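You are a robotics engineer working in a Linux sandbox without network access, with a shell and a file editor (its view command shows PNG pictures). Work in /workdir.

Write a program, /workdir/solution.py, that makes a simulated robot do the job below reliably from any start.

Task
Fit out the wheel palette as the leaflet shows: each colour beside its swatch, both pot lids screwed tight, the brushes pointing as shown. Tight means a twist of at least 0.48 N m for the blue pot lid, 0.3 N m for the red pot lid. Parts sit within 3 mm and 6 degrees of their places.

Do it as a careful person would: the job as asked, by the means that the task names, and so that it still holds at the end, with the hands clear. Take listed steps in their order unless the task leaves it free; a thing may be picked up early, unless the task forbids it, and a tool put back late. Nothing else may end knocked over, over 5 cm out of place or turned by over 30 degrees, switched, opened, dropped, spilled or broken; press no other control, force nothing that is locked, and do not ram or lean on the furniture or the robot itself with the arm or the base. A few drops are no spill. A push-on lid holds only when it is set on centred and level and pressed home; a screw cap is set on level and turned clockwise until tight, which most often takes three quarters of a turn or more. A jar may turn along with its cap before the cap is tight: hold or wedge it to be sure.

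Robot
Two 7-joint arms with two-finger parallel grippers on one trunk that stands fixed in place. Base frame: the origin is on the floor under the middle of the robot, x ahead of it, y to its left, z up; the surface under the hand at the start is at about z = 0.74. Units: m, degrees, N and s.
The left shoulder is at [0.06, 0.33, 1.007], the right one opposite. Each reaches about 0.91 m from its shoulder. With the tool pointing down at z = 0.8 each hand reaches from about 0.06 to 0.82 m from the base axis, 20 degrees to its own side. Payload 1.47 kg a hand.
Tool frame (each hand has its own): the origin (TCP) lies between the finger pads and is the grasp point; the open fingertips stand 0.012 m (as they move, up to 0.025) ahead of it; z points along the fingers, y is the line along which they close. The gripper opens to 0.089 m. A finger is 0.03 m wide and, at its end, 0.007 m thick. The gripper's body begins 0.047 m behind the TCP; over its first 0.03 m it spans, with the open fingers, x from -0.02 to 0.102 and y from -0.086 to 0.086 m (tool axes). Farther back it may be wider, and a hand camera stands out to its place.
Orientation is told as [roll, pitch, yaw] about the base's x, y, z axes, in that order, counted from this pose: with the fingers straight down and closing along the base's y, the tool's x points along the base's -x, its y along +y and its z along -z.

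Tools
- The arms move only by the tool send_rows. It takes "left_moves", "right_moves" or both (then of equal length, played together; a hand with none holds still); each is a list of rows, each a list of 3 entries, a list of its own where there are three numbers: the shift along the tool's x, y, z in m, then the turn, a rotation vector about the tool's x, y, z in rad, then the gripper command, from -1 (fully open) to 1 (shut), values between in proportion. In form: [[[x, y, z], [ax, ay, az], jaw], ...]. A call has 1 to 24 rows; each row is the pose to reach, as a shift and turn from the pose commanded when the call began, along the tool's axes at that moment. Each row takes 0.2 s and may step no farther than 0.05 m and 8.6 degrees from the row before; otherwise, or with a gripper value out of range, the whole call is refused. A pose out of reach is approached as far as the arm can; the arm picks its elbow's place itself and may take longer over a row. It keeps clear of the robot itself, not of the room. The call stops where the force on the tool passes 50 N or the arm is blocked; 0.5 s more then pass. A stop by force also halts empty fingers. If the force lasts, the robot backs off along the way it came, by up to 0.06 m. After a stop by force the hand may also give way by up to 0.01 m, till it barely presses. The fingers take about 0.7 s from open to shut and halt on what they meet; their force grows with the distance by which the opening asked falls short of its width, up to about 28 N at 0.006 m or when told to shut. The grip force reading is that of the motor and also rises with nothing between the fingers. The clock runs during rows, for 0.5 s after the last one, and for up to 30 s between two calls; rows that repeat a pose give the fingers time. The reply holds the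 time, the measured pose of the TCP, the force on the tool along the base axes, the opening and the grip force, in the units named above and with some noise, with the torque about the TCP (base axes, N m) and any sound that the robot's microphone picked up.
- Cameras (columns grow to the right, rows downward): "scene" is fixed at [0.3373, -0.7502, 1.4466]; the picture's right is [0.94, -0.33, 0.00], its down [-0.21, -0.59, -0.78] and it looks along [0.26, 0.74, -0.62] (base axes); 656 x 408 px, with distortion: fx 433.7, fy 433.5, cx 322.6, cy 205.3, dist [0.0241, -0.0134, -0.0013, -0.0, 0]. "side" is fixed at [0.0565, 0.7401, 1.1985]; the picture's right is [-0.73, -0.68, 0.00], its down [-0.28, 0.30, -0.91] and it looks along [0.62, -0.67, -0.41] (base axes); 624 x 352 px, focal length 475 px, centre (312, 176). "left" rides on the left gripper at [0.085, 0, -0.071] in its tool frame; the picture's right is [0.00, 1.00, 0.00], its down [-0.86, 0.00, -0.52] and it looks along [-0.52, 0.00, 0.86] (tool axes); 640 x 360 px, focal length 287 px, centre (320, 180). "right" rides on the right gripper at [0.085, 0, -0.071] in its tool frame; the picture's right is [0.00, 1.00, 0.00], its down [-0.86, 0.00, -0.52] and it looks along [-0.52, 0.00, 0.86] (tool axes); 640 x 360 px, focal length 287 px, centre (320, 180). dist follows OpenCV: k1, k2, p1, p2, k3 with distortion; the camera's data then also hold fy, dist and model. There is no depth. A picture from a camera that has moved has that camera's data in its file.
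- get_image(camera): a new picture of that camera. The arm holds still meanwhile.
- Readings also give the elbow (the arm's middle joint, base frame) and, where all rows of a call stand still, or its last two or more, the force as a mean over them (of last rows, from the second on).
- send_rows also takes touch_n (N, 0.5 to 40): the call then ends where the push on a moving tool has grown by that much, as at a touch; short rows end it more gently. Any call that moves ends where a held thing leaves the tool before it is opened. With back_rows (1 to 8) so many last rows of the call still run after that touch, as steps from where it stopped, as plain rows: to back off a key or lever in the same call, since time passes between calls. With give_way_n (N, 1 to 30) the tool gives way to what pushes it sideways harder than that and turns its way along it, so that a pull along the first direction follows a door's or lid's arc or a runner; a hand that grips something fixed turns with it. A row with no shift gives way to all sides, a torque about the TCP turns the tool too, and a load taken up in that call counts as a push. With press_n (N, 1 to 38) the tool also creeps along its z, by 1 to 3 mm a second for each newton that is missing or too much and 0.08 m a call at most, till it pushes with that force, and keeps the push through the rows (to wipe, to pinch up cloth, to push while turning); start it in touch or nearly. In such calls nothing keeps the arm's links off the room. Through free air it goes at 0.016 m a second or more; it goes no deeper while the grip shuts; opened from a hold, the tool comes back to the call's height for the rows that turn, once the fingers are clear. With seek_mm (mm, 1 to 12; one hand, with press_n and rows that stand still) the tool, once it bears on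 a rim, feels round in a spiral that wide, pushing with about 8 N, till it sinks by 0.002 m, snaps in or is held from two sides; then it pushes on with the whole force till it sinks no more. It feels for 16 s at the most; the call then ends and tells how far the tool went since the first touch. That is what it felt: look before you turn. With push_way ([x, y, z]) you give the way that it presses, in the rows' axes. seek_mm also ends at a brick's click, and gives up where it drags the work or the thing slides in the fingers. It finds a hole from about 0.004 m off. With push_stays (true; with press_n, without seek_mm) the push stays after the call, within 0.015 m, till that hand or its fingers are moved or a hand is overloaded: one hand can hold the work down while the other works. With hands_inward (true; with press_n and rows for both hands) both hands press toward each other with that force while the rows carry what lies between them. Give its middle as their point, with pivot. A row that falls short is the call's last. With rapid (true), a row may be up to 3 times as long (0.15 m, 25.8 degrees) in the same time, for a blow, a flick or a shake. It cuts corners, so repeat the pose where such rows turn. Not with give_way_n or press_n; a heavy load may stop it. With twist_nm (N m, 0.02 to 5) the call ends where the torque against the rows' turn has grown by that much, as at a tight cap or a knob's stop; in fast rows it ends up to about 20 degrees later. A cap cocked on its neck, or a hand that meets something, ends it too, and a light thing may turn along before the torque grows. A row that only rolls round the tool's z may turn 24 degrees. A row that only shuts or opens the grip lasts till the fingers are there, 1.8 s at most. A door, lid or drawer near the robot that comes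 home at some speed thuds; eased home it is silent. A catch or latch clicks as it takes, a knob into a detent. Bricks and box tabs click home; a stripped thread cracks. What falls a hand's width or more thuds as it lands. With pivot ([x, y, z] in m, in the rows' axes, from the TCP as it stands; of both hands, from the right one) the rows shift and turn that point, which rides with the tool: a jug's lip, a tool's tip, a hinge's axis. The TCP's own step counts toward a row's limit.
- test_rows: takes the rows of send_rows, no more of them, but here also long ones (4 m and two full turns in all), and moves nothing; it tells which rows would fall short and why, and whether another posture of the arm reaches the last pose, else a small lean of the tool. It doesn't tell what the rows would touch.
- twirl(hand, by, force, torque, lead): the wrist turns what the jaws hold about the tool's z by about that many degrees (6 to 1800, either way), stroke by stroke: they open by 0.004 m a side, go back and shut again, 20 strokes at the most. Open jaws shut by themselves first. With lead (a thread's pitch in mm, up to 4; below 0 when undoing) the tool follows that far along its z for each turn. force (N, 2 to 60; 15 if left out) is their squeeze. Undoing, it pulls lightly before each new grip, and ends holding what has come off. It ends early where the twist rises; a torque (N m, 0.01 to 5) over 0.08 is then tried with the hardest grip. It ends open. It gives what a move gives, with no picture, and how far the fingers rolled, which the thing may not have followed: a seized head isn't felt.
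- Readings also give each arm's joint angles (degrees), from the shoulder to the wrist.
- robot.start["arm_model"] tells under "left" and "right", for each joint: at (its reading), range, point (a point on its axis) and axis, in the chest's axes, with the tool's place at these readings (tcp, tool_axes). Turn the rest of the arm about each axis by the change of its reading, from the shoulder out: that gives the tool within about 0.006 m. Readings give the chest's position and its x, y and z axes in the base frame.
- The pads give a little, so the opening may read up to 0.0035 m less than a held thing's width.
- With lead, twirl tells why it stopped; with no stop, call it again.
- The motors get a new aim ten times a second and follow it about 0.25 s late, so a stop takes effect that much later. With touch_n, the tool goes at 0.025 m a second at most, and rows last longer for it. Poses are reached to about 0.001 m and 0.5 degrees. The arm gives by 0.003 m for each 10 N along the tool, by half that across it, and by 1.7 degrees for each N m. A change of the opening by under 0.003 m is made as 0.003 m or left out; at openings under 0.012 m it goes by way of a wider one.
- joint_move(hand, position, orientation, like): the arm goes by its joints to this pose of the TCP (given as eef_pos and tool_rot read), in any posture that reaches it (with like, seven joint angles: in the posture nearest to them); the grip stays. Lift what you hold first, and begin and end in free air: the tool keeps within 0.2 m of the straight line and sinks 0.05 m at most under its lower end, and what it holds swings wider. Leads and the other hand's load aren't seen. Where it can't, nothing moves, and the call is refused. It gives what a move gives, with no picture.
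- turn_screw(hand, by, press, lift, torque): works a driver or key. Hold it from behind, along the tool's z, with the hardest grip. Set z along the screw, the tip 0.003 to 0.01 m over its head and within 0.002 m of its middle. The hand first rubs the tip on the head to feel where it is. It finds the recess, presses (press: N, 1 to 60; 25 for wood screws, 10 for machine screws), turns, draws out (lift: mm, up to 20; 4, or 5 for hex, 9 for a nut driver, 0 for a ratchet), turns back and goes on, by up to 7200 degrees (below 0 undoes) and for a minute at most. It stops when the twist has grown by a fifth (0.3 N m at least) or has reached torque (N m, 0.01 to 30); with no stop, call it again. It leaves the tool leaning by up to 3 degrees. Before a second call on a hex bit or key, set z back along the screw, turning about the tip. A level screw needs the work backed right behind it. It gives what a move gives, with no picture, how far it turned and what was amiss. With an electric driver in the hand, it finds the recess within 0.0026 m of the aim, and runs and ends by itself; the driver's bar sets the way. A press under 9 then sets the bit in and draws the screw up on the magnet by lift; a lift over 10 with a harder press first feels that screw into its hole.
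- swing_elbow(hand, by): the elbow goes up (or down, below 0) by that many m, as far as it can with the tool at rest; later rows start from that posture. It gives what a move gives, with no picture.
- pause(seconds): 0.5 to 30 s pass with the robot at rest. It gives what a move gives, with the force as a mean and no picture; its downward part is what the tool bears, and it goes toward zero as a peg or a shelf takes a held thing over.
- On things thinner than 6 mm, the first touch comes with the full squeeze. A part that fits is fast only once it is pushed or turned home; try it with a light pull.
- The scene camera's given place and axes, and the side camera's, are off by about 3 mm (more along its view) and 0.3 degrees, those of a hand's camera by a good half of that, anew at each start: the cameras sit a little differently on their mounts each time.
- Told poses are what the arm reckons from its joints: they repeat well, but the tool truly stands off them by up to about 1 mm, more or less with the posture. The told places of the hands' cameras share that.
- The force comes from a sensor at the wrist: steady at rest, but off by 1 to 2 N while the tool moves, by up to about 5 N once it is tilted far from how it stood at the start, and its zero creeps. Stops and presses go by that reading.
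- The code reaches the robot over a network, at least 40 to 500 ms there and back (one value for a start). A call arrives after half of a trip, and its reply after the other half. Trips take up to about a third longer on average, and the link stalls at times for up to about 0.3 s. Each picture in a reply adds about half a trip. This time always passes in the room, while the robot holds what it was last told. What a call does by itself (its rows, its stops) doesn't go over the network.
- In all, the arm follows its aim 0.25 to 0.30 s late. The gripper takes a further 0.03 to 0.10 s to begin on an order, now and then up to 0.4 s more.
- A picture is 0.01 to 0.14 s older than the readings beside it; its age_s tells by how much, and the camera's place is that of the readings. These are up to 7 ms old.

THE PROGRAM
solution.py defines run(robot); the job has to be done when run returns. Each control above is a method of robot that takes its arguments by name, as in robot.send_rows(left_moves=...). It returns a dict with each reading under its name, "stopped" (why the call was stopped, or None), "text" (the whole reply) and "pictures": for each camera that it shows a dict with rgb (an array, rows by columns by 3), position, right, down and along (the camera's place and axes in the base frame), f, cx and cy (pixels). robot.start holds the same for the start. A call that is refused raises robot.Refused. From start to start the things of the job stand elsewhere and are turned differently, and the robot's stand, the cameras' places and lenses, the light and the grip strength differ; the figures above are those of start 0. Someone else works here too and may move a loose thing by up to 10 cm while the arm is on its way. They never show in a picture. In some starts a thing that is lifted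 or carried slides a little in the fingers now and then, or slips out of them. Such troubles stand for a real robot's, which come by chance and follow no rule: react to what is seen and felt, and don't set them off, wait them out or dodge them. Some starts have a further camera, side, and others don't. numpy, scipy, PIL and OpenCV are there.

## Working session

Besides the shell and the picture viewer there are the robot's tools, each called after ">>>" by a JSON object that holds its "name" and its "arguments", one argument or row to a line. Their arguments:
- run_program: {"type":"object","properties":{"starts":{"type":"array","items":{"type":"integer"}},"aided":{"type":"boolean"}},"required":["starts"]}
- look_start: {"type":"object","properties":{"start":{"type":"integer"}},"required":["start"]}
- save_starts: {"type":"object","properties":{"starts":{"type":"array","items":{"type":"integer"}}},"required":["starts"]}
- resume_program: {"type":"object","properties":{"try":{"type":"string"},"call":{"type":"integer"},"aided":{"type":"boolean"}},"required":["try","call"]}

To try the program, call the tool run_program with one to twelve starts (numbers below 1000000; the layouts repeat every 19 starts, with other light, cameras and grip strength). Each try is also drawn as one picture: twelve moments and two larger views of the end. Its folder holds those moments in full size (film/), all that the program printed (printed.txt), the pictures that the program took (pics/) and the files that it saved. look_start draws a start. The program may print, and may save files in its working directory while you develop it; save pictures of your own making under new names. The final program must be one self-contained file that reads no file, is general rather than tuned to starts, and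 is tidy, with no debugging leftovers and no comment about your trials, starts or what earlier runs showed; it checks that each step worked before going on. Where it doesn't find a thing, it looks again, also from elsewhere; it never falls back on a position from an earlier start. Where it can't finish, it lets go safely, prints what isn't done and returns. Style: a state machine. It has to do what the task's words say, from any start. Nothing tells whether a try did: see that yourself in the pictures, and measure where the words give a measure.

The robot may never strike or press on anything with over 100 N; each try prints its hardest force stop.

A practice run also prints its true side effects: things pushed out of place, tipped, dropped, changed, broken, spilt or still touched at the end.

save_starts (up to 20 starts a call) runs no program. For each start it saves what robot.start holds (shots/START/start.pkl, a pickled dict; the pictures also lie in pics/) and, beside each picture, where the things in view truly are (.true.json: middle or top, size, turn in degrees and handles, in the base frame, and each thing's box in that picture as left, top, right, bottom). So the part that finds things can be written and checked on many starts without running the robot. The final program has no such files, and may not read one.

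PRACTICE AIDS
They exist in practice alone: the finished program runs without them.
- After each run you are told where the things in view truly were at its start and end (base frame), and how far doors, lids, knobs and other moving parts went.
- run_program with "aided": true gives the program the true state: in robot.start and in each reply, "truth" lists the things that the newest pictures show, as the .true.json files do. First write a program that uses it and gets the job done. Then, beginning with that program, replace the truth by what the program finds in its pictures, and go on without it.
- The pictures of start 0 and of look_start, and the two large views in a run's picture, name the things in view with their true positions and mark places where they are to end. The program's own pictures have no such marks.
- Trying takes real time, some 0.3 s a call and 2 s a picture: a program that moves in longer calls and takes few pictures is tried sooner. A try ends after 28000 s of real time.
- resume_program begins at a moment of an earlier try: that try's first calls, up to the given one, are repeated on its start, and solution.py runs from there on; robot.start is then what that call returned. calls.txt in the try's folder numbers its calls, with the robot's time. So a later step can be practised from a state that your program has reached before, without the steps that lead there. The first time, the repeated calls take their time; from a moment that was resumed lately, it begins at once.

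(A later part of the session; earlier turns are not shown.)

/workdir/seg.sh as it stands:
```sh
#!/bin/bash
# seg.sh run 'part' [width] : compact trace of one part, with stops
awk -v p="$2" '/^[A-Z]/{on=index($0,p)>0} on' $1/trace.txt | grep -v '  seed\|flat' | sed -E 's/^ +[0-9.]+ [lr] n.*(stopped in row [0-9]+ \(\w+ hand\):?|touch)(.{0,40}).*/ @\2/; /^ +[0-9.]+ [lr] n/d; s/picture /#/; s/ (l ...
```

```bash
cd /workdir; cat src/c_vision.py
```

```text
# ---------------------------------------------------------------------------- vision

LOCKED = 1e-7
MOUNT_SPREAD = (0.0015, 0.0015, 0.003, 0.15, 0.15, 0.15)
MARCH = np.geomspace(0.001, 0.08, 20)
OPEN_VIEW = Relief(0.0, [])
FINE = (4, 3, 3, 2, 1.5)      # how far the rounds of a fine fit look for edges, in pixels
CONVINCING = 0.65             # the score of a match that ends a search


class Lens:
    """What is learnt about a hand camera: the error of its mount and its colour cast."""

    def __init__(self):
        self.mount = np.eye(4)
        self.cast = None


class View:
    """A hand camera's picture, with the table as white and the fingers masked."""

    def __init__(self, picture, lens, tool, width):
        self.lens, self.tool = lens, tool
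        self.told = shift(*picture["position"])
        axes = np.column_stack([picture["right"], picture["down"], picture["along"]])
        self.told[:3, :3] = Rotation.from_matrix(axes).as_matrix()
        self.focal, self.centre = picture["f"], np.array([picture["cx"], picture["cy"]]) - 0.5

        rgb = picture["rgb"].astype(np.float32)
        grey = rgb.mean(axis=2)
        low, high = np.percentile(grey, (60, 90))
        white = np.median(rgb[(grey >= low) & (grey <= high)], axis=0)
        if lens.cast is None:
            lens.cast = white / white.mean()
        self.image = rgb / (lens.cast * white.mean())
        light = cv2.GaussianBlur(self.image ** 2.2, (0, 0), 0.7)
        level = 1.6 * cv2.blur(cv2.dilate(light, np.ones((9, 9), np.uint8)), (3, 3)) + 0.05
        self.slopes = [cv2.Sobel(light, -1, 1 - k, k, scale=0.125) / level for k in (0, 1)]

        self.clear = np.zeros(grey.shape, np.float32)
        self.clear[6:-6, 6:-6] = 1
        for side in (-1, 1):
            for section in ([(0, 0), (0.008, 0), (0.012, 0.036), (0, 0.036)],
                            [(0, 0.03), (0.012, 0.03), (0.04, 0.06), (0.05, 0.08), (-0.004, 0.08), (-0.004, 0.06)]):
                self.mask(apply(tool, [(x, side * (width / 2 + out), fingertip(width) - back)
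                                       for x in (-0.016, 0.016) for out, back in section]))

    def mask(self, points):
        """Leave out what lies behind the hull of these points."""
        outline = cv2.convexHull(np.round(self.project(points)).astype(np.int32))
        cv2.fillConvexPoly(self.clear, outline, 0)
        cv2.polylines(self.clear, [outline], True, 0, 6)

    @property
    def camera(self):
        return self.told @ self.lens.mount

    @property
    def eye(self):
        return self.camera[:3, 3]

    def project(self, points):
        local = apply(np.linalg.inv(self.camera), points)
        return self.focal * local[..., :2] / np.maximum(local[..., 2:], 1e-3) + self.centre

    @staticmethod
    def sample(image, pixels):
        pixels = np.atleast_2d(pixels).astype(np.float32)
        flat = pixels.ndim == 2
        values = cv2.remap(image, pixels[None] if flat else pixels, None, cv2.INTER_LINEAR)
        return values[0] if flat else values

    def shows(self, points):
        return self.sample(self.clear, self.project(points)) > 0.99

    def outline(self, edges_for, pose, relief, contains=None):
        """Those of a model's edges that nothing hides from this camera."""
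        eye = apply(np.linalg.inv(pose), self.eye)
        edges = edges_for(eye)
        sight = edges[:, None, :3] + unit(eye - edges[:, :3])[:, None] * MARCH[:, None]
        world = apply(pose, sight)
        aside = np.linalg.norm((world - world[:, :1])[..., :2], axis=2) > 1.2 * relief.CELL
        hidden = aside & (relief.height(world) > world[..., 2] + 0.0015)
        if contains:
            hidden |= contains(sight)
        return edges[~hidden.any(axis=1) & self.shows(apply(pose, edges[:, :3]))]

    def crossings(self, edges, pose):
        """The points of a model's edges, and the picture's directions across them."""
        points, tangents = apply(pose, edges[:, :3]), edges[:, 3:6] @ pose[:3, :3].T
        along = unit(self.project(points + 1e-5 * tangents) - self.project(points))
        return points, along[:, ::-1] * (1, -1)

    def strength(self, edges, probes, across):
        """How steeply the picture changes across each edge, at each of its probe pixels."""
        slope = sum(self.sample(self.slopes[k], probes) * across[:, k, None, None] for k in (0, 1))
        return np.sqrt(np.mean(slope ** 2, axis=2)) * (edges[:, 6:] * slope.sum(axis=2) >= 0)

    def match(self, edges, pose, reach):
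        """Look across each model edge, up to `reach` pixels, for an edge in the picture.

        Gives the model's points, their gradients (pixels across the edge for each metre
        that they move), the offsets found in pixels and how distinct those edges are.
        """
        points, across = self.crossings(edges, pose)
        pixels, across = self.project(points)[:, None], across[:, None]
        gradients = dot(self.project(points[:, None] + 1e-5 * np.eye(3)) - pixels, across) / 1e-5
        offsets = np.arange(-reach - 0.5, reach + 0.6, 0.5)
        strength = self.strength(edges, pixels + offsets[:, None] * across, across[:, 0])
        before, here, after = strength[:, :-2], strength[:, 1:-1], strength[:, 2:]
        distinct = distinctness(here) * (here > before) * (here >= after)
        merit = distinct * here ** 0.3 * np.exp(-0.7 * (offsets[1:-1] / reach) ** 2)
        best = np.arange(len(edges)), merit.argmax(axis=1)
        between = 0.25 * (after - before) / np.maximum(2 * here - before - after, 1e-6)
        return points, gradients, offsets[1:-1][best[1]] + np.clip(between[best], -0.25, 0.25), distinct[best]


def distinctness(strength):
    return strength ** 2 / (strength ** 2 + 0.03 ** 2)


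def moments(gradients, levers):
    """Rows that take a shift and a turn in degrees to the pixels by which the edges move."""
    return np.hstack([gradients, np.radians(np.cross(levers, gradients))])


def trust(offsets, distinct, reach):
    """Robust weights of matched edges."""
    return distinct / (1 + (offsets / (0.3 * reach)) ** 2) / reach ** 2


def support(offsets, distinct):
    """The share of an outline that the picture bears out."""
    return float(np.mean(distinct * np.exp(-0.5 * (offsets / 0.9) ** 2))) if len(offsets) else 0.0


def on_level(slide, spin):
    """The spread of a pose that can only slide and spin on a level surface."""
    return slide, slide, LOCKED, LOCKED, LOCKED, spin


def fit(edges_for, pose, views, relief, spread, reaches, contains=None, middle=(0, 0, 0), axes=np.eye(4), focus=np.inf):
    """Fit a model's edges to the pictures; gives its pose and the support for it.

    `spread` is how far the pose may be off, as shifts along and turns about `axes`.
    Edges count less where they lie farther than `focus` from the point `middle`.
    """
    anchor = shift(*apply(pose, middle))
    anchor[:3, :3] = axes[:3, :3]
    relative, change = np.linalg.inv(anchor) @ pose, np.zeros(6)
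    stiffness = np.diag(np.asarray(spread, float) ** -2.0)
    for count, reach in enumerate(reaches):
        if count % 3 == 0:
            outlines = [(view, view.outline(edges_for, pose, relief, contains)) for view in views]
            outlines = [(view, edges) for view, edges in outlines if len(edges) > 8]
        if not outlines:
            return pose, 0.0
        matches = [view.match(edges, pose, reach) for view, edges in outlines]
        points, gradients, offsets, distinct = map(np.concatenate, zip(*matches))
        levers = points - apply(pose, middle)
        rows = moments(gradients @ axes[:3, :3], levers @ axes[:3, :3])
        nearness = 1 / (1 + dot(levers, levers) / focus ** 2)
        step = np.zeros(6)
        for _ in range(3):
            weighted = rows.T * nearness * trust(offsets - rows @ step, distinct, reach)
            step = np.linalg.solve(weighted @ rows + stiffness, weighted @ offsets - stiffness @ change)
        change += step
        pose = anchor @ shift(*change[:3]) @ turn(change[3:]) @ relative
    return pose, support(offsets - rows @ step, distinct)


def calibrate(palette, views, relief):
    """Fit the palette's pose and the mounts of both cameras together."""
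    lenses = list(dict.fromkeys(view.lens for view in views))
    spread = np.concatenate([(0.02, 0.02, 0.0005, LOCKED, LOCKED, 5)] + [MOUNT_SPREAD] * len(lenses))
    stiffness, start, change = np.diag(spread ** -2.0), palette, np.zeros(len(spread))
    for reach in (10, 8, 7, 6, 5, 4, 3, 2, 2, 1.5, 1.5):
        normal, pull = stiffness.copy(), -stiffness @ change
        for view in views:
            edges = view.outline(palette_edges, palette, relief)
            if len(edges) < 30:
                continue
            points, gradients, offsets, distinct = view.match(edges, palette, reach)
            rows, column = np.zeros((len(points), len(spread))), 6 + 6 * lenses.index(view.lens)
            rows[:, :6] = moments(gradients, points - palette[:3, 3])
            own = view.camera[:3, :3]
            rows[:, column:column + 6] = -moments(gradients @ own, (points - view.eye) @ own)
            weighted = rows.T * trust(offsets, distinct, reach)
            information, demand = weighted @ rows, weighted @ offsets
            # The arm stands a little off its told pose, differently in each picture.
            own = slice(column, column + 6)
            wobble = np.diag(np.repeat([0.0004, 0.05], 3) ** -2.0)
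            absorbed = information[:, own] @ np.linalg.inv(information[own, own] + wobble)
            normal += information - absorbed @ information[own]
            pull += demand - absorbed @ demand[own]
        change += np.linalg.solve(normal, pull)
        palette = shift(*change[:3]) @ about(start[:3, 3], turn(change[3:6])) @ start
        for lens, error in zip(lenses, change[6:].reshape(-1, 6)):
            lens.mount = shift(*error[:3]) @ turn(error[3:])
    return palette


def saturation(colour):
    return angle_between(np.asarray(colour), np.ones(3))


def colour_distance(colours, colour):
    """How far seen colours are from a known one, in spreads; light may vary much more than hue."""
    hue = angle_between(colours + 0.02, np.add(colour, 0.02))
    light = np.log((np.linalg.norm(colours, axis=-1) + 0.02) / np.linalg.norm(colour))
    return np.hypot(hue / (3.5 + 0.12 * saturation(colour)), (light + 0.1) / 0.35)


def likeness(colours, colour):
    return np.exp(-0.5 * (colour_distance(colours, colour) / 1.5) ** 2).astype(np.float32)


class Mosaic:
    """The pictures joined into one map of a level plane."""
    CELL = 0.002

    def __init__(self, views, z, low=(0.2, -0.8), high=(0.96, 0.62)):
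        xs, ys = (np.arange(first, last, self.CELL) for first, last in zip(low, high))
        self.points = grid(xs, ys, [z]).reshape(len(xs), len(ys), 3)
        total, weights = np.zeros(self.points.shape), np.full(self.points.shape[:2], 1e-9)
        for view in views:
            pixels, distance = view.project(self.points), np.linalg.norm(view.eye - self.points, axis=2)
            inside = view.sample(cv2.blur(view.clear, (15, 15)) * view.clear, pixels)
            weight = inside ** 4 * ((view.eye[2] - z) / distance) ** 8 * (0.3 / distance) ** 4
            total += weight[..., None] * view.sample(view.image, pixels)
            weights += weight
        self.seen = weights > 1e-4
        self.image = np.where(self.seen[..., None], total / weights[..., None], 1).astype(np.float32)

    def mean(self, values, offsets):
        """For each cell, the mean of the values at these offsets from it."""
        cells = np.round(offsets[:, :2] / self.CELL).astype(int)
        span = abs(cells).max()
        kernel = np.zeros((2 * span + 1,) * 2, np.float32)
        np.add.at(kernel, tuple((cells + span).T), 1 / len(cells))
        return cv2.filter2D(values, -1, kernel)

    def best_pose(self, score_at, yaws):
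        """The level pose that scores highest, given a map of scores for each yaw."""
        score, yaw = max(((score_at(turn(UP * yaw)), yaw) for yaw in yaws), key=lambda pair: pair[0].max())
        return shift(*self.points.reshape(-1, 3)[score.argmax()]) @ turn(UP * yaw), float(score.max())

    def peaks(self, score, allowed, count):
        """The cells of the highest local maxima."""
        score = (score * (allowed & self.seen)).astype(np.float32)
        cells = np.argwhere((score == cv2.dilate(score, np.ones((13, 13), np.uint8))) & (score > 0.005))
        return [tuple(cell) for cell in cells[np.argsort(-score[tuple(cells.T)])[:count]]]


def find_palette(views, z):
    """The palette's pose from the order of its swatches, or None."""
    mosaic = Mosaic(views, z)
    maps = {name: cv2.blur(likeness(mosaic.image, colour), (5, 5)) for name, colour in COLOURS.items()}

    def score_at(spin):
        steps = {name: np.round(apply(spin, 0.05 * heading(angle))[:2] / mosaic.CELL).astype(int)
                 for name, angle in WHEEL.items()}
        return sum(np.roll(maps[name], -step, axis=(0, 1)) for name, step in steps.items()) / len(maps)

    pose, score = mosaic.best_pose(score_at, np.arange(0, 360, 4))
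    pose, quality = fit(palette_edges, pose @ shift(*-HUB), views, OPEN_VIEW, on_level(0.01, 5), (8, 6, 5, 4, 3, 2))
    note('palette score', round(score, 2), round(quality, 2))  # dbg
    return pose if score > 0.55 or (score > 0.3 and quality > 0.3) else None


def find_mat(views, z, relief):
    """The mat's pose, from its green against the table."""
    mosaic = Mosaic(views, z)
    green = np.log(mosaic.image[..., 1] + 0.05) - np.log(mosaic.image[..., 0] + 0.05)
    green, border = np.clip(green, -0.05, 0.2), mat_edges(UP)
    inward = 0.008 * np.cross(UP, border[:, 3:6])

    def score_at(spin):
        return (mosaic.mean(green, apply(spin, border[:, :3] + inward))
                - mosaic.mean(green, apply(spin, border[:, :3] - inward)))

    pose = mosaic.best_pose(score_at, np.arange(-12, 13, 2))[0]
    return fit(mat_edges, pose, views, relief, on_level(0.01, 2), (8, 6, 4, 3, 2))[0]


def fit_part(shape, pose, views, relief, spread, reaches, axes=np.eye(4)):
    return fit(shape.edges, pose, views, relief, spread, reaches, shape.contains, shape.middle, axes)


def seen_colour(shape, pose, views):
    """The median colour of a part at this pose, or None if no picture shows it."""
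    points = apply(pose, shape.skin)
    colours = [colour for view in views for colour in view.sample(view.image, view.project(points))[view.shows(points)]]
    return np.median(colours, axis=0) if len(colours) > 3 else None


def best_views(views, point, count=4):
    """The pictures that show this point largest and from most nearly above."""
    showing = [view for view in views if view.shows(point + circle(0.012, count=4)).sum() > 2]
    return sorted(showing, key=lambda view: np.linalg.norm(view.eye - point) ** 2 / (view.eye - point)[2])[:count]


def tilt_of(shape, pose):
    """How far a part leans from the way in which it is fitted."""
    return abs(angle_between(pose[:3, 2], UP) - (90 if shape.lying else 0))


def turn_on_spot(shape, pose, vector):
    """This pose, turned about the part's middle by a rotation vector in the base frame."""
    return about(apply(pose, shape.middle), turn(vector)) @ pose


def levelled(shape, pose):
    """This pose with its axis upright; a part that is known to be upside down stays so."""
    axis = pose[:3, 2]
    upright = -UP if shape.mouth and axis[2] < -0.7 else UP
    return turn_on_spot(shape, pose, unit(np.cross(axis, upright)) * angle_between(axis, upright))


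def resting(shape, pose, floor):
    """This pose, moved up or down until its lowest point is at the floor's height."""
    return raised(pose, floor - apply(pose, shape.hull)[:, 2].min())


def round_seeds(part, mosaic, allowed):
    """Rough poses at which the mosaic has a round outline of the part's size about its colour."""
    shape, tones = part.shape, np.log(cv2.GaussianBlur(mosaic.image, (0, 0), 0.6) + 0.12)
    slopes = [cv2.Sobel(tones, -1, k, 1 - k, scale=0.125) for k in (0, 1)]
    roundness = 0.0
    for outward in circle(1.0, count=16):
        strength = np.sqrt(np.mean((slopes[0] * outward[0] + slopes[1] * outward[1]) ** 2, axis=2))
        edge = cv2.dilate(distinctness(strength).astype(np.float32), np.ones((3, 3), np.uint8))
        roundness += mosaic.mean(edge, outward[None] * shape.radius) / 16
    score = roundness ** 3 * mosaic.mean(likeness(mosaic.image, part.colour), shape.skin)
    return [shift(*mosaic.points[cell] - shape.middle) for cell in mosaic.peaks(score, allowed, 6)]


def bar_seeds(part, mosaic, allowed):
    """Rough poses of a brush, from a bar of its handle's colour."""
    like, handle = likeness(mosaic.image, part.colour), np.outer(np.linspace(-0.064, 0.064, 33), UP)
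    spins = [turn(UP * yaw) @ turn((-90, 0, 0)) for yaw in range(0, 180, 4)]

    def score(spin):
        beside = [mosaic.mean(like, apply(spin, handle + (across, 0, 0))) for across in (-0.012, 0.012)]
        return mosaic.mean(like, apply(spin, handle)) - np.maximum(*beside)

    scores = np.array([score(spin) for spin in spins])
    return [shift(*mosaic.points[cell]) @ spins[scores[(..., *cell)].argmax()] @ shift(z=-HANDLE_MIDDLE)
            for cell in mosaic.peaks(scores.max(axis=0), allowed, 2)]


def scan(shape, pose, views, relief, shifts):
    """Of these shifts of a pose, the one that lays its outline on the most edges."""
    total = np.zeros(len(shifts))
    for view in views:
        edges = view.outline(shape.edges, pose, relief, shape.contains)[::2]
        if len(edges) > 4:
            points, across = view.crossings(edges, pose)
            total += distinctness(view.strength(edges, view.project(points[:, None] + shifts), across)).sum(axis=0)
    return shift(*shifts[total.argmax()]) @ pose


def ground_gap(shape, pose, relief):
    """The least height of a part over the ground beneath it."""
    points = apply(pose, np.vstack([shape.hull * (k, k, 1) for k in (0.9, 0.65)]))
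    return float(np.min(points[:, 2] - relief.height(points)))


def rate(part, pose, views, relief, spread):
    """Fit a part near this pose; gives its pose and a score up to 1 for outline and colour."""
    shape = part.shape
    pose, quality = fit_part(shape, pose, views, relief, spread, (5, 4, 3, 3, 2, 1.5))
    colour = seen_colour(shape, pose, views)
    if colour is None or not (shape.lying or -0.005 < ground_gap(shape, pose, relief) < 0.007):
        return pose, 0.0
    return pose, quality * float(likeness(colour, part.colour)) ** 0.3


def best_of(results):
    return max(results, key=lambda result: result[1])


def match_brush(part, seed, views, relief):
    """Fit a brush near a rough pose, either way round, level or else with one end raised."""
    shape, results = part.shape, []
    shifts = grid(np.arange(-5, 6) / 1000, np.arange(-3, 4) * 0.003, np.arange(-8, 9) * 0.002) @ seed[:3, :3].T
    for slope in (0, -6, 6, -12, 12, -20, 20):
        start = scan(shape, seed @ turn((slope, 0, 0)), views, relief, shifts)
        for _ in range(2):
            pose, score = rate(part, start, views, relief, (0.01, 0.01, 0.01, 4, 4, 5))
            results.append((pose, score - 0.03 * bool(slope)))
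            start = shape.reversed(pose)
    return best_of(results)


def match_round(part, seed, views, relief):
    """Fit a round part near a rough pose, level or else leaning."""
    shape, middle = part.shape, apply(seed, part.shape.middle)
    spin = 25 if shape.foot else LOCKED
    steps = np.arange(-0.7, 0.71, 0.07) * shape.radius * (1.5 if shape.foot else 1)
    ground = relief.height(middle + np.vstack([np.zeros(3), circle(shape.radius, count=12)]))
    heights = {ground[0], np.median(ground), ground.min(), ground.max()}
    if part.pot and part.pot.pose is not None and np.hypot(*(middle - part.pot.middle)[:2]) < shape.radius:
        heights.add(part.pot.pose[2, 3] + LID_LOOSE)
    level = levelled(shape, seed)
    starts = [scan(shape, resting(shape, level, height), views, relief, grid(steps, steps, [0.0])) for height in heights]
    flat = best_of(rate(part, turn_on_spot(shape, start, UP * yaw), views, relief, on_level(0.01, spin))
                   for start in starts for yaw in ((0, 30, 60) if shape.foot else (0,)))
    steady = abs(relief.height(flat[0][:3, 3]) - apply(flat[0], shape.hull)[:, 2].min()) < 0.001
    if flat[1] > 0.6 and steady and np.ptp(ground) < 0.002:
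        return flat

    leans = [rotation_of(seed @ np.linalg.inv(level)), *22 * heading(np.arange(0, 360, 60))]
    if flat[1] < 0.45:
        leans += [*90 * heading(np.arange(0, 360, 30)), *55 * heading(np.arange(0, 360, 45))]
    base = shift(*middle - apply(flat[0], shape.middle)) @ flat[0]
    lowest = ground.min() if np.ptp(ground) < 0.03 else np.median(ground)
    shifts = grid(steps[2:-2:2], steps[2:-2:2], [0.0, 0.004])
    starts = [scan(shape, resting(shape, turn_on_spot(shape, base, lean), lowest), views[:2], relief, shifts) for lean in leans]
    leaning = best_of(rate(part, start, views, relief, (0.01, 0.01, 0.004, 12, 12, 12 if tilt_of(shape, start) > 45 else spin))
                      for start in starts)
    note('      flat %.2f steady %d lean %.2f tilt %.0f' % (flat[1], steady, leaning[1], tilt_of(shape, leaning[0])))  # dbg
    leans_clearly = 6 < tilt_of(shape, leaning[0]) < 174
    return leaning if leans_clearly and leaning[1] > flat[1] + 0.09 * steady else flat


def match_part(part, seed, views, relief):
    """The best pose of a part near a rough one, and its score."""
    match = match_brush if part.shape.lying else match_round
    return match(part, seed, best_views(views, apply(seed, part.shape.middle)), relief)


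def find_part(world, part, views, low, high, on_plate, least):
    """The best match for a part within a rectangle of the table, if it scores this much; else None."""
    shape, relief = part.shape, world.relief(without=part)
    height = {CUP: 0.028, BRUSH: 0.032, POT: 0.024}.get(shape, 0.019)
    levels = [(height, 0.05 if shape.lying else 0.015)]     # of the part's top and, at most, of the ground there
    if on_plate:
        levels += [(height + PLATE_THICKNESS, 0.034), (0.011 if shape.lying else height + 0.03, np.inf)]
        levels += [(height + PLATE_THICKNESS + LID_LOOSE, np.inf)] * bool(part.pot)
    found, score, hints = None, least, [] if part.hint is None else [part.hint]
    for top, highest in levels:
        mosaic = Mosaic(views, world.table + top, low, high)
        allowed = relief.height(mosaic.points, 0.0 if shape.lying else 0.006) < world.table + highest
        seeds, hints = (bar_seeds if shape.lying else round_seeds)(part, mosaic, allowed) + hints, []
        for seed in seeds:
            pose, quality = match_part(part, seed, views, relief)
            note('   seed', part.name, np.round(seed[:3, 3], 3), np.round(pose[:3, 3], 4), round(tilt_of(shape, pose)), round(quality, 2))  # dbg
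            if quality > score and is_likeliest(world, part, pose, views):
                found, score = pose, quality
            if score > CONVINCING and not shape.lying:
                break
        if score > CONVINCING:
            break
    part.score = score  # dbg
    return found


def is_likeliest(world, part, pose, views):
    """Whether no other part of the same shape has a colour nearer to that seen at this pose."""
    colour = seen_colour(part.shape, pose, best_views(views, apply(pose, part.shape.middle)))
    rivals = [other for other in world.parts if other.shape is part.shape]
    return colour is not None and min(rivals, key=lambda other: colour_distance(colour, other.colour)) is part


def track_palette(world, views, place=(0, 0, 0), focus=np.inf):
    """Bring the palette's pose up to date, best near a place on it; False if it isn't thereabouts."""
    empty = [part.place[:3, 3] for part in world.parts if part.shape is POT and not part.seated]
    edges_for, relief, best, score = partial(palette_edges, empty_sockets=empty), world.relief(), None, 0.35
    for spread, reaches in ((on_level(0.002, 0.3), ()), (on_level(0.01, 3), (14, 12, 10, 8, 6, 5))):
        pose, quality = fit(edges_for, world.palette, views, relief, spread, reaches + FINE, middle=place, focus=focus)
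        note('   palette', round(quality, 2), np.round((apply(pose, place) - apply(world.palette, place))[:2] * 1e3, 1), round(bearing(pose[:3, 0]) - bearing(world.palette[:3, 0]), 2))  # dbg
        if quality > score:
            best, score = pose, quality + 0.1
        if quality > 0.55:
            break
    if best is not None:
        world.move_palette(best)
    return best is not None


def sight(world, part, pose, views):
    """The part's pose if these pictures show it within 3 mm of this one; else None."""
    shape = part.shape
    spread = on_level(0.002, 3 if shape.foot or angle_between(pose[:3, 2], UP) > 45 else LOCKED)
    fitted, quality = fit_part(shape, pose, views, world.relief(without=part), spread, FINE)
    colour = seen_colour(shape, fitted, views)
    offset = np.linalg.norm(apply(fitted, shape.middle) - apply(pose, shape.middle))
    note('   sight', part.name, round(quality, 2), np.round((apply(fitted, shape.middle) - apply(pose, shape.middle))[:2] * 1e3, 1), colour if colour is None else round(float(colour_distance(colour, part.colour)), 1))  # dbg
    alike = colour is not None and colour_distance(colour, part.colour) < 3.5
    return fitted if alike and quality > 0.33 and offset < 0.003 else None


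def update_parts(world, views, low, high, on_plate):
    """Within a rectangle of the table, look for the parts that are unknown or have left their poses."""
    def in_doubt(part):
        if part.pose is None:
            return True
        inside = np.all((low < part.middle[:2]) & (part.middle[:2] < high)) and not world.covered(part)
        showing = best_views(views, part.middle, 2)
        return bool(inside and showing) and sight(world, part, part.pose, showing) is None

    keep_world(world, views, low, high, on_plate)  # dbg
    doubtful = [part for part in world.parts if in_doubt(part)]
    for part in doubtful:
        part.doubt()
    for part in sorted(doubtful, key=lambda part: (part.shape is CAKE, -saturation(part.colour), part.colour[0])):
        pose = find_part(world, part, views, low, high, on_plate, 0.5 if part.seated else 0.4)
        if pose is not None:
            world.put(part, pose, best_views(views, apply(pose, part.shape.middle)))
        note('   found', part.name, None if pose is None else (np.round(part.middle, 4), round(tilt_of(part.shape, pose)), round(part.score, 2), int(part.seated)))  # dbg


def fit_held(shape, expected, view, wobble):
    """The pose of a part in the fingers, which may have let it slide or turn between them."""
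    across = unit(view.tool[:3, 1] * (1, 1, 0))
    axes = np.eye(4)
    axes[:3, :3] = np.column_stack([np.cross(across, UP), across, UP])
    spin, middle = 5 if shape.foot else LOCKED, apply(expected, shape.middle)
    kept = fit_part(shape, expected, [view], OPEN_VIEW, (0.002, 0.001, 0.0001, LOCKED, wobble, spin), FINE, axes)
    if shape.lying:
        note('   held', round(kept[1], 2), np.round((apply(kept[0], shape.middle) - middle) @ axes[:3, :3] * 1e3, 1))  # dbg
        return kept[0]

    # Seen from straight above, a flat part shows neither its height nor its lean.
    ray = (middle - view.eye) / (view.eye - middle)[2]
    free = 1.0 if shape.foot or angle_between(ray, -UP) > 22 else LOCKED
    slides = grid(np.arange(-12, 13) / 1000, [0.0], free * np.arange(-12, 1) / 1000) @ axes[:3, :3].T
    leans = [turn_on_spot(shape, expected, free * lean * across) for lean in (-12, 0, 12)]
    spread = 0.004, 0.001, free * 0.004, LOCKED, free * 8, spin
    slid = best_of(fit_part(shape, scan(shape, lean, [view], OPEN_VIEW, slides), [view], OPEN_VIEW, spread, FINE, axes)
                   for lean in leans)
    note('   held', *[(round(q, 2), np.round((apply(p, shape.middle) - middle) @ axes[:3, :3] * 1e3, 1), np.round(rotation_of(p @ np.linalg.inv(expected)) @ axes[:3, :3], 1)[1:]) for p, q in (kept, slid)])  # dbg
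    if slid[1] < kept[1] + (0.04 if shape.foot else 0.15):
        return kept[0]

    # One picture tells distance poorly: the part has sunk by no more than explains its shift in it.
    move = apply(slid[0], shape.middle) - middle
    level = move + move[2] * ray
    sunk = np.clip(-move[2], 0.0, max(0.0, -dot(level, ray) / (dot(ray[:2], ray[:2]) + 1e-9)))
    return shift(*level + sunk * ray - move) @ slid[0]


def recess_contrast(part, pose, view):
    """How clearly the top face shows an inner wall near its far edge; None if it is seen too flat or steep."""
    shape = part.shape
    top = UP * shape.z[-1]
    eye = apply(np.linalg.inv(pose), view.eye) - top
    if not 25 < angle_between(eye, UP) < 60:
        return None
    inward = shape.wall + np.arange(0.0035, -0.0006, -0.0002)
    points = top + (shape.radius - inward)[:, None, None] * heading(bearing(-eye) + np.arange(-35, 36, 5))
    tones = np.log(view.sample(view.image, view.project(apply(pose, points))) @ unit(np.square(part.colour)) + 0.02).mean(axis=1)
    face = inward > shape.wall + 0.0014
    return float(abs(tones - np.polyval(np.polyfit(inward[face], tones[face], 1), inward))[~face].max())
```

```bash
cd /workdir; cat src/d_arm.py src/z_dbg.py; cat build.py ed.py
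```

```text
# ---------------------------------------------------------------------------- arms

FULL_OPENING = 0.0888
UPPER_ARM, FOREARM, FOREARM_KINK = 0.2977, 0.3512, 12.75
WRIST_OFFSET, HAND_LENGTH = 0.076, 0.247
SHOULDER = (0.06, 0.33, 1.007)
WORK_REACH = 0.632
ROWS_PER_CALL = 20


def fingertip(opening):
    """How far the fingertips stand ahead of the TCP at this opening."""
    return np.sqrt(0.055 ** 2 - (opening / 2 - 0.0089) ** 2) - 0.03


def spaced(poses, stride):
    """Evenly spaced poses along these, from one step after the first on, within the limits of a row."""
    steps = np.array([difference(start, end) for start, end in zip(poses, poses[1:])])
    marks = np.cumsum([0, *np.max(np.linalg.norm(steps, axis=2) / (stride, 7.8), axis=1) + 1e-9])
    between = np.interp(np.linspace(0, marks[-1], int(marks[-1]) + 2)[1:-1], marks, np.arange(len(poses)))
    return [poses[k] @ shift(*share * steps[k, 0]) @ turn(share * steps[k, 1])
            for k, share in zip(between.astype(int), between % 1)] + poses[-1:]


class Arm:
    """One arm with its gripper and camera. `aim` follows the pose that the robot was told."""

    def __init__(self, robot, side):
        self.robot, self.side = robot, side
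        self.sign = 1 if side == "left" else -1
        self.shoulder = np.multiply(SHOULDER, (1, self.sign, 1))
        self.reply = robot.start
        self.aim = self.pose
        self.opening = FULL_OPENING
        self.lens = Lens()

    def reading(self, name):
        return np.array(self.reply[f"{self.side}_{name}"], float)

    @property
    def pose(self):
        rotation = Rotation.from_euler("xyz", self.reading("tool_rot"), degrees=True)
        return shift(*self.reading("eef_pos")) @ turn(rotation.as_rotvec(degrees=True)) @ TOOL_DOWN

    @property
    def width(self):
        return float(self.reading("width"))

    def load(self, point):
        """The force on the tool and its torque about this point."""
        force = self.reading("ft_force")
        return np.array([force, self.reading("moment") + np.cross(self.reading("eef_pos") - point, force)])

    def _wrist(self, position, axis):
        """The arm's stretch, the wrist's bend and the two tool directions that roll counts from."""
        line = position - HAND_LENGTH * axis - self.shoulder
        wrist = line - WRIST_OFFSET * unit(line - dot(line, axis)[..., None] * axis)
        stretch = np.linalg.norm(wrist, axis=-1)
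        cosine = (stretch ** 2 + FOREARM ** 2 - UPPER_ARM ** 2) / (2 * stretch * FOREARM)
        dip = np.arccos(np.clip(cosine, -1, 1)) - np.arcsin(wrist[..., 2] / stretch)
        dip = (dip + np.radians(FOREARM_KINK))[..., None]
        outward = unit(line * (1, 1, 0))
        forearm = outward * np.cos(dip) - UP * np.sin(dip)
        ahead = unit(forearm - dot(forearm, axis)[..., None] * axis)
        bend = angle_between(forearm, axis) * np.sign(dot(ahead, outward))
        return stretch, bend, ahead, self.sign * np.cross(ahead, axis)

    def posture(self, poses):
        """Stretch, wrist bend and roll; the last joint stops near rolls of 0 and 360."""
        stretch, bend, ahead, aside = self._wrist(poses[..., :3, 3], poses[..., :3, 2])
        facing = -poses[..., :3, 0]
        return stretch, bend, np.degrees(np.arctan2(dot(facing, aside), dot(facing, ahead))) % 360

    def compose(self, position, roll, axis=-UP):
        """The tool pose with this TCP, roll and finger direction."""
        position = np.asarray(position, float)
        _, _, ahead, aside = self._wrist(position, axis)
        across = -np.cos(np.radians(roll)) * ahead - np.sin(np.radians(roll)) * aside
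        pose = shift(*position)
        pose[:3, :3] = np.column_stack([across, np.cross(axis, across), axis])
        return pose

    def strain(self, poses):
        """How awkward these poses are for the arm; infinite where it can't take them."""
        stretch, bend, roll = self.posture(poses)
        spare = np.minimum(roll, 360 - roll) * np.sin(np.radians(bend))
        cost = (np.maximum(stretch - 0.605, 0) / 0.02) ** 2
        cost = cost + (np.maximum(30 - spare, 0) / 15) ** 2 + (np.maximum(30 - bend, 0) / 12) ** 2
        return np.where((stretch < WORK_REACH) & (bend > 14) & (spare > 11), cost, np.inf)

    def path(self, goal, stride=0.045):
        """Rows along the straight line to the goal.

        The roll goes the way that the wrist allows, and a leaning tool is
        righted wherever the wrist would otherwise stretch out straight.
        """
        start = self.aim
        felt = self.reading("joint angles")[6] + 180
        (_, first_bend, first), (_, last_bend, last) = self.posture(start), self.posture(goal)
        first = felt + (first - felt + 180) % 360 - 180
        if abs((last - first + 180) % 360 - 180) < 10:
            last = first + (last - first + 180) % 360 - 180
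        poses, righting = [start], np.linspace(0, 1, 41)[:, None]
        for k in np.linspace(0, 1, 17)[1:-1]:
            axis, position = ((1 - k) * start + k * goal)[:3, 2:].T
            axes = unit((1 - righting) * axis - righting * UP)
            bent = self._wrist(position, axes)[1] > min(28, first_bend - 1, last_bend - 1)
            poses.append(self.compose(position, (1 - k) * first + k * last, axes[bent.argmax()]))
        return spaced(poses + [goal], stride)

    def follow(self, poses, **options):
        """Play these poses as rows. Tells whether the last one was reached without a stop."""
        jaw = float(np.clip(1 - 2 * self.opening / FULL_OPENING, -1, 1))
        for first in range(0, len(poses), ROWS_PER_CALL):
            batch = poses[first:first + ROWS_PER_CALL]
            steps = [difference(self.aim, pose) for pose in batch]
            rows = [[move.tolist(), np.radians(spin).tolist(), jaw] for move, spin in steps]
            try:
                self.reply = self.robot.send_rows(**{f"{self.side}_moves": rows}, **options)
            except self.robot.Refused:
                note('REFUSED')  # dbg
                self.aim = self.pose
                return False
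            trace(self, batch, options)  # dbg
            miss, twist = np.linalg.norm(difference(batch[-1], self.pose), axis=1)
            if "on the row" in (self.reply["stopped"] or ""):
                line = unit((batch[-1] - self.aim)[:3, 3])
                self.aim = shift(*line * dot((self.pose - self.aim)[:3, 3], line)) @ self.aim
                return False
            if self.reply["stopped"] or miss > 0.005 or twist > 3:
                self.aim = self.pose
                return False
            self.aim = batch[-1]
        return True

    def move(self, goal, stride=0.045, **options):
        return self.follow(self.path(goal, stride), **options)

    def settle_at(self, goal, **options):
        """Move through free air and come to rest; the reading then corrects the drift of `aim`."""
        for _ in range(3):
            self.follow(self.path(goal) + [goal, goal], **options)
            if self.reply["stopped"]:
                return False
            move, spin = difference(goal, self.pose)
            if np.linalg.norm(move) < 0.002 and np.linalg.norm(spin) < 1.5:
                self.aim = goal @ shift(*0.4 * move) @ turn(0.4 * spin)
                return True
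            self.aim = self.pose
        return False

    @property
    def wound(self):
        """How far the first and the third joint have turned against each other."""
        return abs(self.reading("joint angles")[2])

    def unwind(self):
        """Take the plain posture for the present pose, in free air."""
        like = self.reading("joint angles") * (1, 0, 0, 1, 0, 1, 1)
        like[0] = -self.sign * bearing(self.aim[:3, 3] - self.shoulder)
        try:
            self.reply = self.robot.joint_move(hand=self.side, position=self.reading("eef_pos").tolist(),
                                               orientation=self.reading("tool_rot").tolist(), like=like.tolist())
        except self.robot.Refused:
            note('REFUSED unwind')  # dbg
            return
        trace(self, [self.aim], 'unwind')  # dbg
        self.aim = self.pose

    def set_opening(self, opening):
        self.opening = min(opening, FULL_OPENING)
        self.follow([self.aim])

    def look(self):
        reply = self.robot.get_image(camera=self.side)
        picture = reply["pictures"][self.side]
        record(self, picture, reply)  # dbg
        return View(picture, self.lens, self.pose, self.width)

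    def viewpoint(self, point, roll, height):
        """A pose from which the camera looks down on the point, or the nearest one in reach."""
        position = np.array([point[0], point[1], height])
        position += (0.06 - 0.3 * (height - point[2])) * -self.compose(position, roll)[:3, 0]
        while self.posture(self.compose(position, roll))[0] > WORK_REACH - 0.01:
            position -= 0.005 * unit((position - self.shoulder) * (1, 1, 0))
        return self.compose(position, roll)


import pickle as _pickle
_LOG = open('trace.txt', 'w')
_REC = []


def trace(arm, batch, options):
    r = arm.reply
    s = arm.side
    miss, tw = difference(batch[-1], arm.pose)
    st, bend, roll = arm.posture(arm.pose)
    j = r[s + '_joint angles']
    extra = {k: v for k, v in r.items() if not (k.startswith(('left', 'right', 'chest', 'stopped')) or k in ('text', 'time_s', 'pictures', 'truth'))}
    print(f"  {r['time_s']:7.1f} {s[0]} n{len(batch)} {r[s+'_eef_pos']} {r[s+'_tool_rot']} miss {np.round((arm.pose-batch[-1])[:3,3]*1e3,1)} {np.linalg.norm(tw):.1f} F{r[s+'_ft_force']} M{r[s+'_moment']} w{r[s+'_width']} {r[s+'_finger_force']} st{st:.3f} j6 {j[5]}/{bend:.0f} j7 {j[6]}/{roll-180:.0f} j5 {j[4]} J {j[0]:.0f} {j[1]:.0f} {j[2]:.0f}",
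          options or '', (r['stopped'] or '')[:150], extra or '', *__import__('re').findall(r'\(row \d+: [^;]*', r['text'])[:1], file=_LOG, flush=True)


def record(arm, picture, reply):
    T = reply.get('truth') or []
    _TRUTH.clear()
    _TRUTH.update({t['name']: t for t in (T['things'] if isinstance(T, dict) else T)})
    _REC.append(dict(side=arm.side, pose=arm.pose, width=arm.width, truth=dict(_TRUTH), mount=arm.lens.mount.copy(), cam={k: v for k, v in picture.items() if k != 'rgb'}))
    print('  picture', len(_REC) - 1, arm.side, file=_LOG, flush=True)
    _pickle.dump(_REC, open('views.pkl', 'wb'))


def note(*a):
    print(*a, file=_LOG, flush=True)


_TRUTH = {}
_NAME = {'tape roll': 'masking tape roll', 'blue pot': 'blue water pot', 'red pot': 'red water pot'}


def prepare(job):
    pass


def check_truth(job, tag, pose=None):
    part = job.part
    pose = part.pose if pose is None else pose
    t = _TRUTH.get(_NAME.get(part.name, part.name.replace('cake', 'colour cake')))
    if t and pose is not None:
        note('   TRUTH', np.round((apply(pose, part.shape.middle) - t['centre']) * 1e3, 1), 't', round(tilt_of(part.shape, pose)), t['tilt'], *(('yaw', round(bearing(pose[:3, 0]) % 90, 1), round(t['yaw'] % 90, 1)) if part.shape.foot else ()))


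_WORLDS = []


def keep_world(world, views, low, high, on_plate):
    _WORLDS.append(dict(last=len(_REC), count=len(views), low=low, high=high, on_plate=on_plate, palette=world.palette, mat=world.mat,
                        rests={p.name: r for p, r in world.rests.items()}, parts={p.name: (p.pose, p.seated, p.turned) for p in world.parts}))
    _pickle.dump(_WORLDS, open('worlds.pkl', 'wb'))
import sys,glob,re
final='--final' in sys.argv
extra=[a for a in sys.argv[1:] if not a.startswith('--')]
files=sorted(glob.glob('/workdir/src/[a-y]_*.py'))
txt=''.join(open(f).read() for f in files)
if final:
    txt=''.join(l for l in txt.splitlines(True) if not l.rstrip().endswith('# dbg'))
else:
    open('/workdir/lib.py','w').write(txt+'\n\ndef trace(*a): pass\ndef record(*a): pass\ndef check_truth(*a): pass\ndef keep_world(*a): pass\ndef note(*a):\n    if VERBOSE: print(*a)\nVERBOSE=[]\n')
    txt+=open('/workdir/src/z_dbg.py').read()
for e in extra: txt+='\n'+open(e).read()
if '--lib' not in sys.argv: open('/workdir/solution.py','w').write(txt.rstrip()+'\n')
compile(txt,'s','exec'); print(len(txt.splitlines()),'lines')
def sub(path, old, new, count=1):
    s=open(path).read()
    assert s.count(old)>=1, (path, old)
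    assert count!=1 or s.count(old)==1, (path, old, s.count(old))
    open(path,'w').write(s.replace(old,new))
def between(path, start, end, new):
    s=open(path).read()
    a=s.index(start); b=s.index(end,a) if end else len(s)
    open(path,'w').write(s[:a]+new+s[b:])
A,B,C,D,P,F=['/workdir/src/'+n for n in ('a_base.py','b_kit.py','c_vision.py','d_arm.py','e_plan.py','f_job.py')]
```

```bash
cd /workdir; python build.py --final; ./seg.sh runs/022_start8 'black brush' 260 | head -60
```

```text
1777 lines
APPROACH| #180| sight .67 -.5 -.2 .8| plan right 1 2.2 10 14
DROP 10 12
SEARCH| #181| #182| #183| pal .86 . -.3 -.09| found .6752 .0548 .7799 4 .61 0
SEARCH| #184| #185| #186| pal .86 -.3 -.1 .06| found .6751 .0548 .7797 5 .64 0
SEARCH| #187| #188| #189| pal .87 .1 . .02| found .7031 .0152 .7463 0 .76 0
SEARCH| #190| #191| #192| pal .87 . -.1 -.04| found .6751 .0547 .7798 4 .69 0
SEARCH| #193| #194| #195| pal .87 -.1 .1 .03| found .6751 .0548 .7798 5 .65 0
SEARCH| #196| #197| #198| pal .87 . . .01| found .6751 .0548 .78 5 .65 0
SEARCH| #217| #218| #219| pal .86 -. -.2 .02| found .6751 .0547 .7798 5 .66 0
SEARCH| #220| #221| #222| pal .87 -. . -.02| found .703 .0148 .7435 0 .94 0
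SEARCH| #223| #224| #225| pal .87 . .1 -.06| found .675 .0548 .7797 4 .75 0
SEARCH| #226| #227| #228| pal .86 . -.1 .06| found .6756 .0509 .7459 0 .78 0
SEARCH| #229| #230| #231| pal .87 -.1 -. -.03| found .6749 .0505 .7366 0 .81 0
SEARCH| #232| #233| #234| pal .85 . .2 .01| found .675 .0548 .7797 5 .63 0
SEARCH| #253| #254| #255| pal .86 -.1 -.1 .0| found .6758 .0518 .7582 1 .67 0
SEARCH| #256| #257| #258| pal .86 . -.1 -.01| found .6753 .0524 .7552 12 .65 0
SEARCH| #259| #260| #261| pal .86 -. -. .01| found .6754 .0515 .7522 0 .66 0
SEARCH| #271| #272| #273| pal .86 -.1 -.1 .09| found .675 .0547 .7801 5 .63 0
SEARCH| #274| #275| #276| pal .86 -.1 . -.04| found .6751 .0545 .78 5 .65 0
SEARCH| #283| #284| #285| pal .86 -.1 .1 .04| found .7037 .0138 .7465 6 .81 0
SEARCH| #286| #287| #288| pal .87 . .1 -.02| found .6729 .055 .7495 2 .75 0
SEARCH| #289| #290| #291| pal .86 .2 -.1 .04| found .6753 .0527 .752 16 .64 0
SEARCH| #302| #303| #304| pal .89 -. -. -.05| found .7012 .0214 .7487 3 .61 0
SEARCH| #305| #306| #307| pal .88 .1 -.2 .0| found .6751 .0537 .7769 2 .56 0
SEARCH| #314| #315| #316| pal .9 -. .4 .02| found .6745 .0531 .7794 5 .62 0
SEARCH| #317| #318| #319| pal .89 -.2 . -.03| found .6746 .0528 .7799 5 .61 0
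SEARCH| #320| #321| #322| pal .89 -. .2 .0| found .6746 .0531 .7797 5 .61 0
```

```bash
cd /workdir; ./seg.sh runs/022_start17 'black brush' 260 | head -30; echo; ./seg.sh runs/022_start18 'black brush' 260 | head -30; cat crop.py; cat t32.py
```

```text
APPROACH| #106| sight .69 -1.3 .2 1.4| plan right 1 .3 2 0
DROP 7 14
SEARCH| #107| #108| #109| pal .86 -.2 -.5 -.03| found .6116 -.2863 .7363 5 .67 0
SEARCH| #110| #111| #112| pal .78 -. -.1 -.0| found .6134 -.2854 .7384 12 .51 0
SEARCH| #113| #114| #115| pal .76 -.1 -.4 -.04| found .6527 -.2592 .7502 0 .53 0
SEARCH| #116| #117| #118| pal .8 .1 .6 .03| found .6509 -.2615 .732 11 .6 0
SEARCH| #119| #120| #121| pal .8 .2 -.2 .04| found .651 -.2618 .7318 12 .64 0
SEARCH| #122| #123| #124| pal .8 -. .4 .01| found .6511 -.2623 .7313 12 .64 0
SEARCH| #125| #126| #127| pal .8 -. -.4 -.02| found .6506 -.2617 .7313 12 .66 0
SEARCH| #128| #129| #130| pal .8 . -.1 .0| found .6509 -.2621 .73 12 .65 0
SEARCH| #131| #132| #133| pal .79 .1 .3 .01| found .651 -.2618 .7311 13 .63 0
SEARCH| #134| #135| #136| pal .81 -. -.3 -.0| found .651 -.2624 .7308 13 .65 0
SEARCH| #137| #138| #139| pal .81 -. .5 -.01| found .6507 -.2619 .7313 13 .64 0
SEARCH| #140| #141| #142| pal .8 .1 -.5 -.01| found .6509 -.2624 .7305 13 .66 0
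SEARCH| #143| #144| #145| pal .8 -.2 .4 .0| found .6512 -.2621 .7307 13 .65 0
SEARCH| #146| #147| #148| pal .8 . -.4 .01| found .6508 -.2631 .7292 13 .63 0
SEARCH| #149| #150| #151| pal .79 .1 -. -.01| found .6508 -.2626 .7292 14 .64 0
INSPECT| #152| #153| #154| pal .91 -.5 .3 .0| sight .62 -.4 -1.3 2.1
SEARCH| #155| #156| #157| pal .81 .5 -.1 .02| found .6511 -.263 .7296 13 .66 0
SEARCH| #158| #159| #160| pal .79 -.3 -. .01| found .6509 -.2623 .7307 13 .7 0
SEARCH| #161| #162| #163| pal .8 .1 .4 -.02| found .6511 -.2621 .7307 13 .65 0
SEARCH| #164| #165| #166| pal .8 .1 -.2 .0| found .6509 -.2621 .7307 13 .68 0
SEARCH| #167| #168| #169| pal .81 .3 -.3 -.0| found .651 -.2625 .7309 13 .62 0
INSPECT| #170| #171| #172| pal .91 -.5 .1 -.01| sight .66 -. -1.3 1.7
SEARCH| #173| #174| #175| pal .8 .2 -.4 -.0| found .6507 -.2629 .729 13 .64 0
SEARCH| #176| #177| #178| pal .78 . .1 .03| found .6507 -.2628 .7295 13 .66 0
SEARCH| #179| #180| #181| pal .79 -. . .0| found .6509 -.2629 .7302 13 .64 0
SEARCH| #182| #183| #184| pal .8 . .1 -.01| found .6508 -.2622 .7299 14 .63 0
SEARCH| #185| #186| #187| pal .8 -.2 .1 -.02| found .651 -.2619 .7306 13 .65 0
INSPECT| #188| #189| #190| pal .91 -.2 .2 .01| sight .64 -.2 -1.4 2.0

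APPROACH| #140| sight .64 .1 -.7 1.0| plan right 1 .3 0 0
DROP 11 14
SEARCH| #141| #142| #143| pal .75 -.3 -.3 -.04| found red brush .6572 -.2969 .7531 1 .66 0| found .6522 -.223 .7374 6 .6 0
SEARCH| #147| #148| #149| pal .83 .1 1.6 -.01| found .651 -.2228 .7257 15 .63 0
SEARCH| #150| #151| #152| pal .77 -.1 -.6 .07| found .6509 -.2217 .7271 14 .63 0
SEARCH| #153| #154| #155| pal .77 -. . -.07| found .6514 -.2218 .7291 13 .6 0
SEARCH| #156| #157| #158| pal .76 . .4 .1| found .6519 -.2221 .7303 12 .64 0
SEARCH| #159| #160| #161| pal .77 .2 -.1 -.0| found .6524 -.2234 .7302 6 .87 0
SEARCH| #162| #163| #164| pal .75 -.4 .2 -.06| found .6531 -.2193 .7425 2 .64 0
SEARCH| #165| #166| #167| pal .77 .2 -.1 -.02| found .652 -.222 .7309 11 .63 0
SEARCH| #168| #169| #170| pal .77 -.1 -.1 .07| found .6519 -.2219 .7313 11 .68 0
SEARCH| #171| #172| #173| pal .77 .1 .1 -.03| found .6523 -.2221 .7319 10 .68 0
SEARCH| #174| #175| #176| pal .76 -.3 -. -.06| found .6523 -.2218 .7325 10 .64 0
SEARCH| #177| #178| #179| pal .76 . .1 .03| found .6522 -.2213 .7318 10 .66 0
SEARCH| #180| #181| #182| pal .77 .6 -.2 -.02| found .652 -.2217 .7318 10 .65 0
SEARCH| #183| #184| #185| pal .77 -.4 .1 .01| found .6522 -.222 .7331 9 .67 0
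SEARCH| #186| #187| #188| pal .77 .2 -.1 -.02| found .6523 -.2216 .7327 10 .67 0
INSPECT| #189| #190| #191| pal .87 -.4 -1.2 -.04| sight .54 -.6 -.5 3.2
SEARCH| #192| #193| #194| pal .8 .6 1. .02| found .6524 -.2211 .7323 10 .65 0
SEARCH| #195| #196| #197| pal .76 -.2 .4 .11| found .6523 -.2201 .7343 9 .64 0
SEARCH| #198| #199| #200| pal .77 -.3 -.2 -.07| found .6527 -.2218 .7329 9 .66 0
SEARCH| #201| #202| #203| pal .77 .2 -.1 .02| found .6523 -.2215 .7322 10 .61 0
SEARCH| #204| #205| #206| pal .76 -.3 .4 .01| found .6524 -.2221 .7318 10 .64 0
INSPECT| #207| #208| #209| pal .9 -.1 -1.5 -.07| sight .48 -.7 -.1 3.2
SEARCH| #210| #211| #212| pal .83 .3 1.6 .02| found .6524 -.2214 .7332 9 .66 0
SEARCH| #213| #214| #215| pal .78 .1 -.6 .01| found .6524 -.2216 .7336 9 .64 0
SEARCH| #216| #217| #218| pal .76 -.2 .2 .0| found .652 -.221 .7332 9 .65 0
SEARCH| #219| #220| #221| pal .77 .3 -. .07| found .6525 -.2217 .7344 8 .67 0
SEARCH| #222| #223| #224| pal .77 -. -.4 -.05| found .6524 -.2212 .7337 8 .65 0
INSPECT| #225| #226| #227| pal .83 -.8 -.8 -.08| sight .49 -1.1 -.2 3.2
"""python crop.py run:k:name ... : zoomed crops around the true place of a part (or x,y,z)"""
from ds import *
import sys
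ims=[]; cache_={}
size=int([a[2:] for a in sys.argv if a.startswith('-s')][0]) if any(a.startswith('-s') for a in sys.argv) else 90
for a in sys.argv[1:]:
    if a.startswith('-'): continue
    run,ks,n=a.split(':'); run='runs/'+run.replace('_','_start')
    if run not in cache_: cache_[run]=load_run(run)
    get,ctx,L=cache_[run]
    for k in map(int,ks.split(',')):
        v=get(k)
        if ',' in n: c=np.array(eval(n)); lab=''
        else:
            t=[t for m,t in v.truth.items() if n in m][0]; c=np.array(t['centre']); lab=t['tilt']
        im=cv2.getRectSubPix(cv2.imread(v.file),(size,size),tuple(map(float,v.project(c)))); im=cv2.resize(im,(320,320),interpolation=cv2.INTER_CUBIC)
        cv2.putText(im,f"{k} {ctx[k]} {lab}",(2,14),0,0.45,(0,255,255),1); ims.append(im)
cols=min(5,len(ims))
while len(ims)%cols: ims.append(ims[0]*0)
cv2.imwrite('v/m.png',np.vstack([np.hstack(ims[i:i+cols]) for i in range(0,len(ims),cols)]))
"""collects true and false candidates of the search, from the worlds of earlier runs"""
from ds import *
import lib,sys,time
NAME={'tape roll':'masking tape roll','blue pot':'blue water pot'}
def world_of(w):
    W=World(); W.palette=w['palette']; W.mat=w['mat']; P={p.name:p for p in W.parts}
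    W.rests={P[n]:r for n,r in w['rests'].items()}
    for n,(pose,seated,turned) in w['parts'].items(): P[n].pose,P[n].seated,P[n].turned=pose,seated,turned
    return W,P
if __name__=='__main__':
  out=[]; orig=lib.match_part
  for run in sorted(sum((glob.glob(f'runs/{a}*') for a in sys.argv[1:]),[])):
    get,ctx,L=load_run(run)
    try: WS=pickle.load(open(run+'/worlds.pkl','rb'))
    except FileNotFoundError: continue
    for i,w in enumerate(WS):
        if not w['on_plate']: continue
        W,P=world_of(w); name=ctx[w['last']-1].split(' ',1)[1]; p=P[name]
        if p.pose is not None or p.shape.lying: continue
        V=[get(k) for k in range(w['last']-w['count'],w['last'])]
        T=[v.truth[n] for v in V for n in [NAME.get(name,name.replace('cake','colour cake'))] if n in v.truth]
        if not T: continue
        def spy(part,seed,views,relief):
            pose,q=orig(part,seed,views,relief)
            if q>0.25: out.append(dict(run=run,i=i,name=name,pose=pose,q=q,err=np.linalg.norm(apply(pose,part.shape.middle)-T[-1]['centre']),tilt=T[-1]['tilt']))
            return pose,min(q,0.5)
        lib.match_part=spy
        if w['count']<6 or 'cup' in name and i%2: find_part(W,p,V,w['low'],w['high'],True,0.4)
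    pickle.dump(out,open('v/cands.pkl','wb')); print(run,len(out),flush=True)
```

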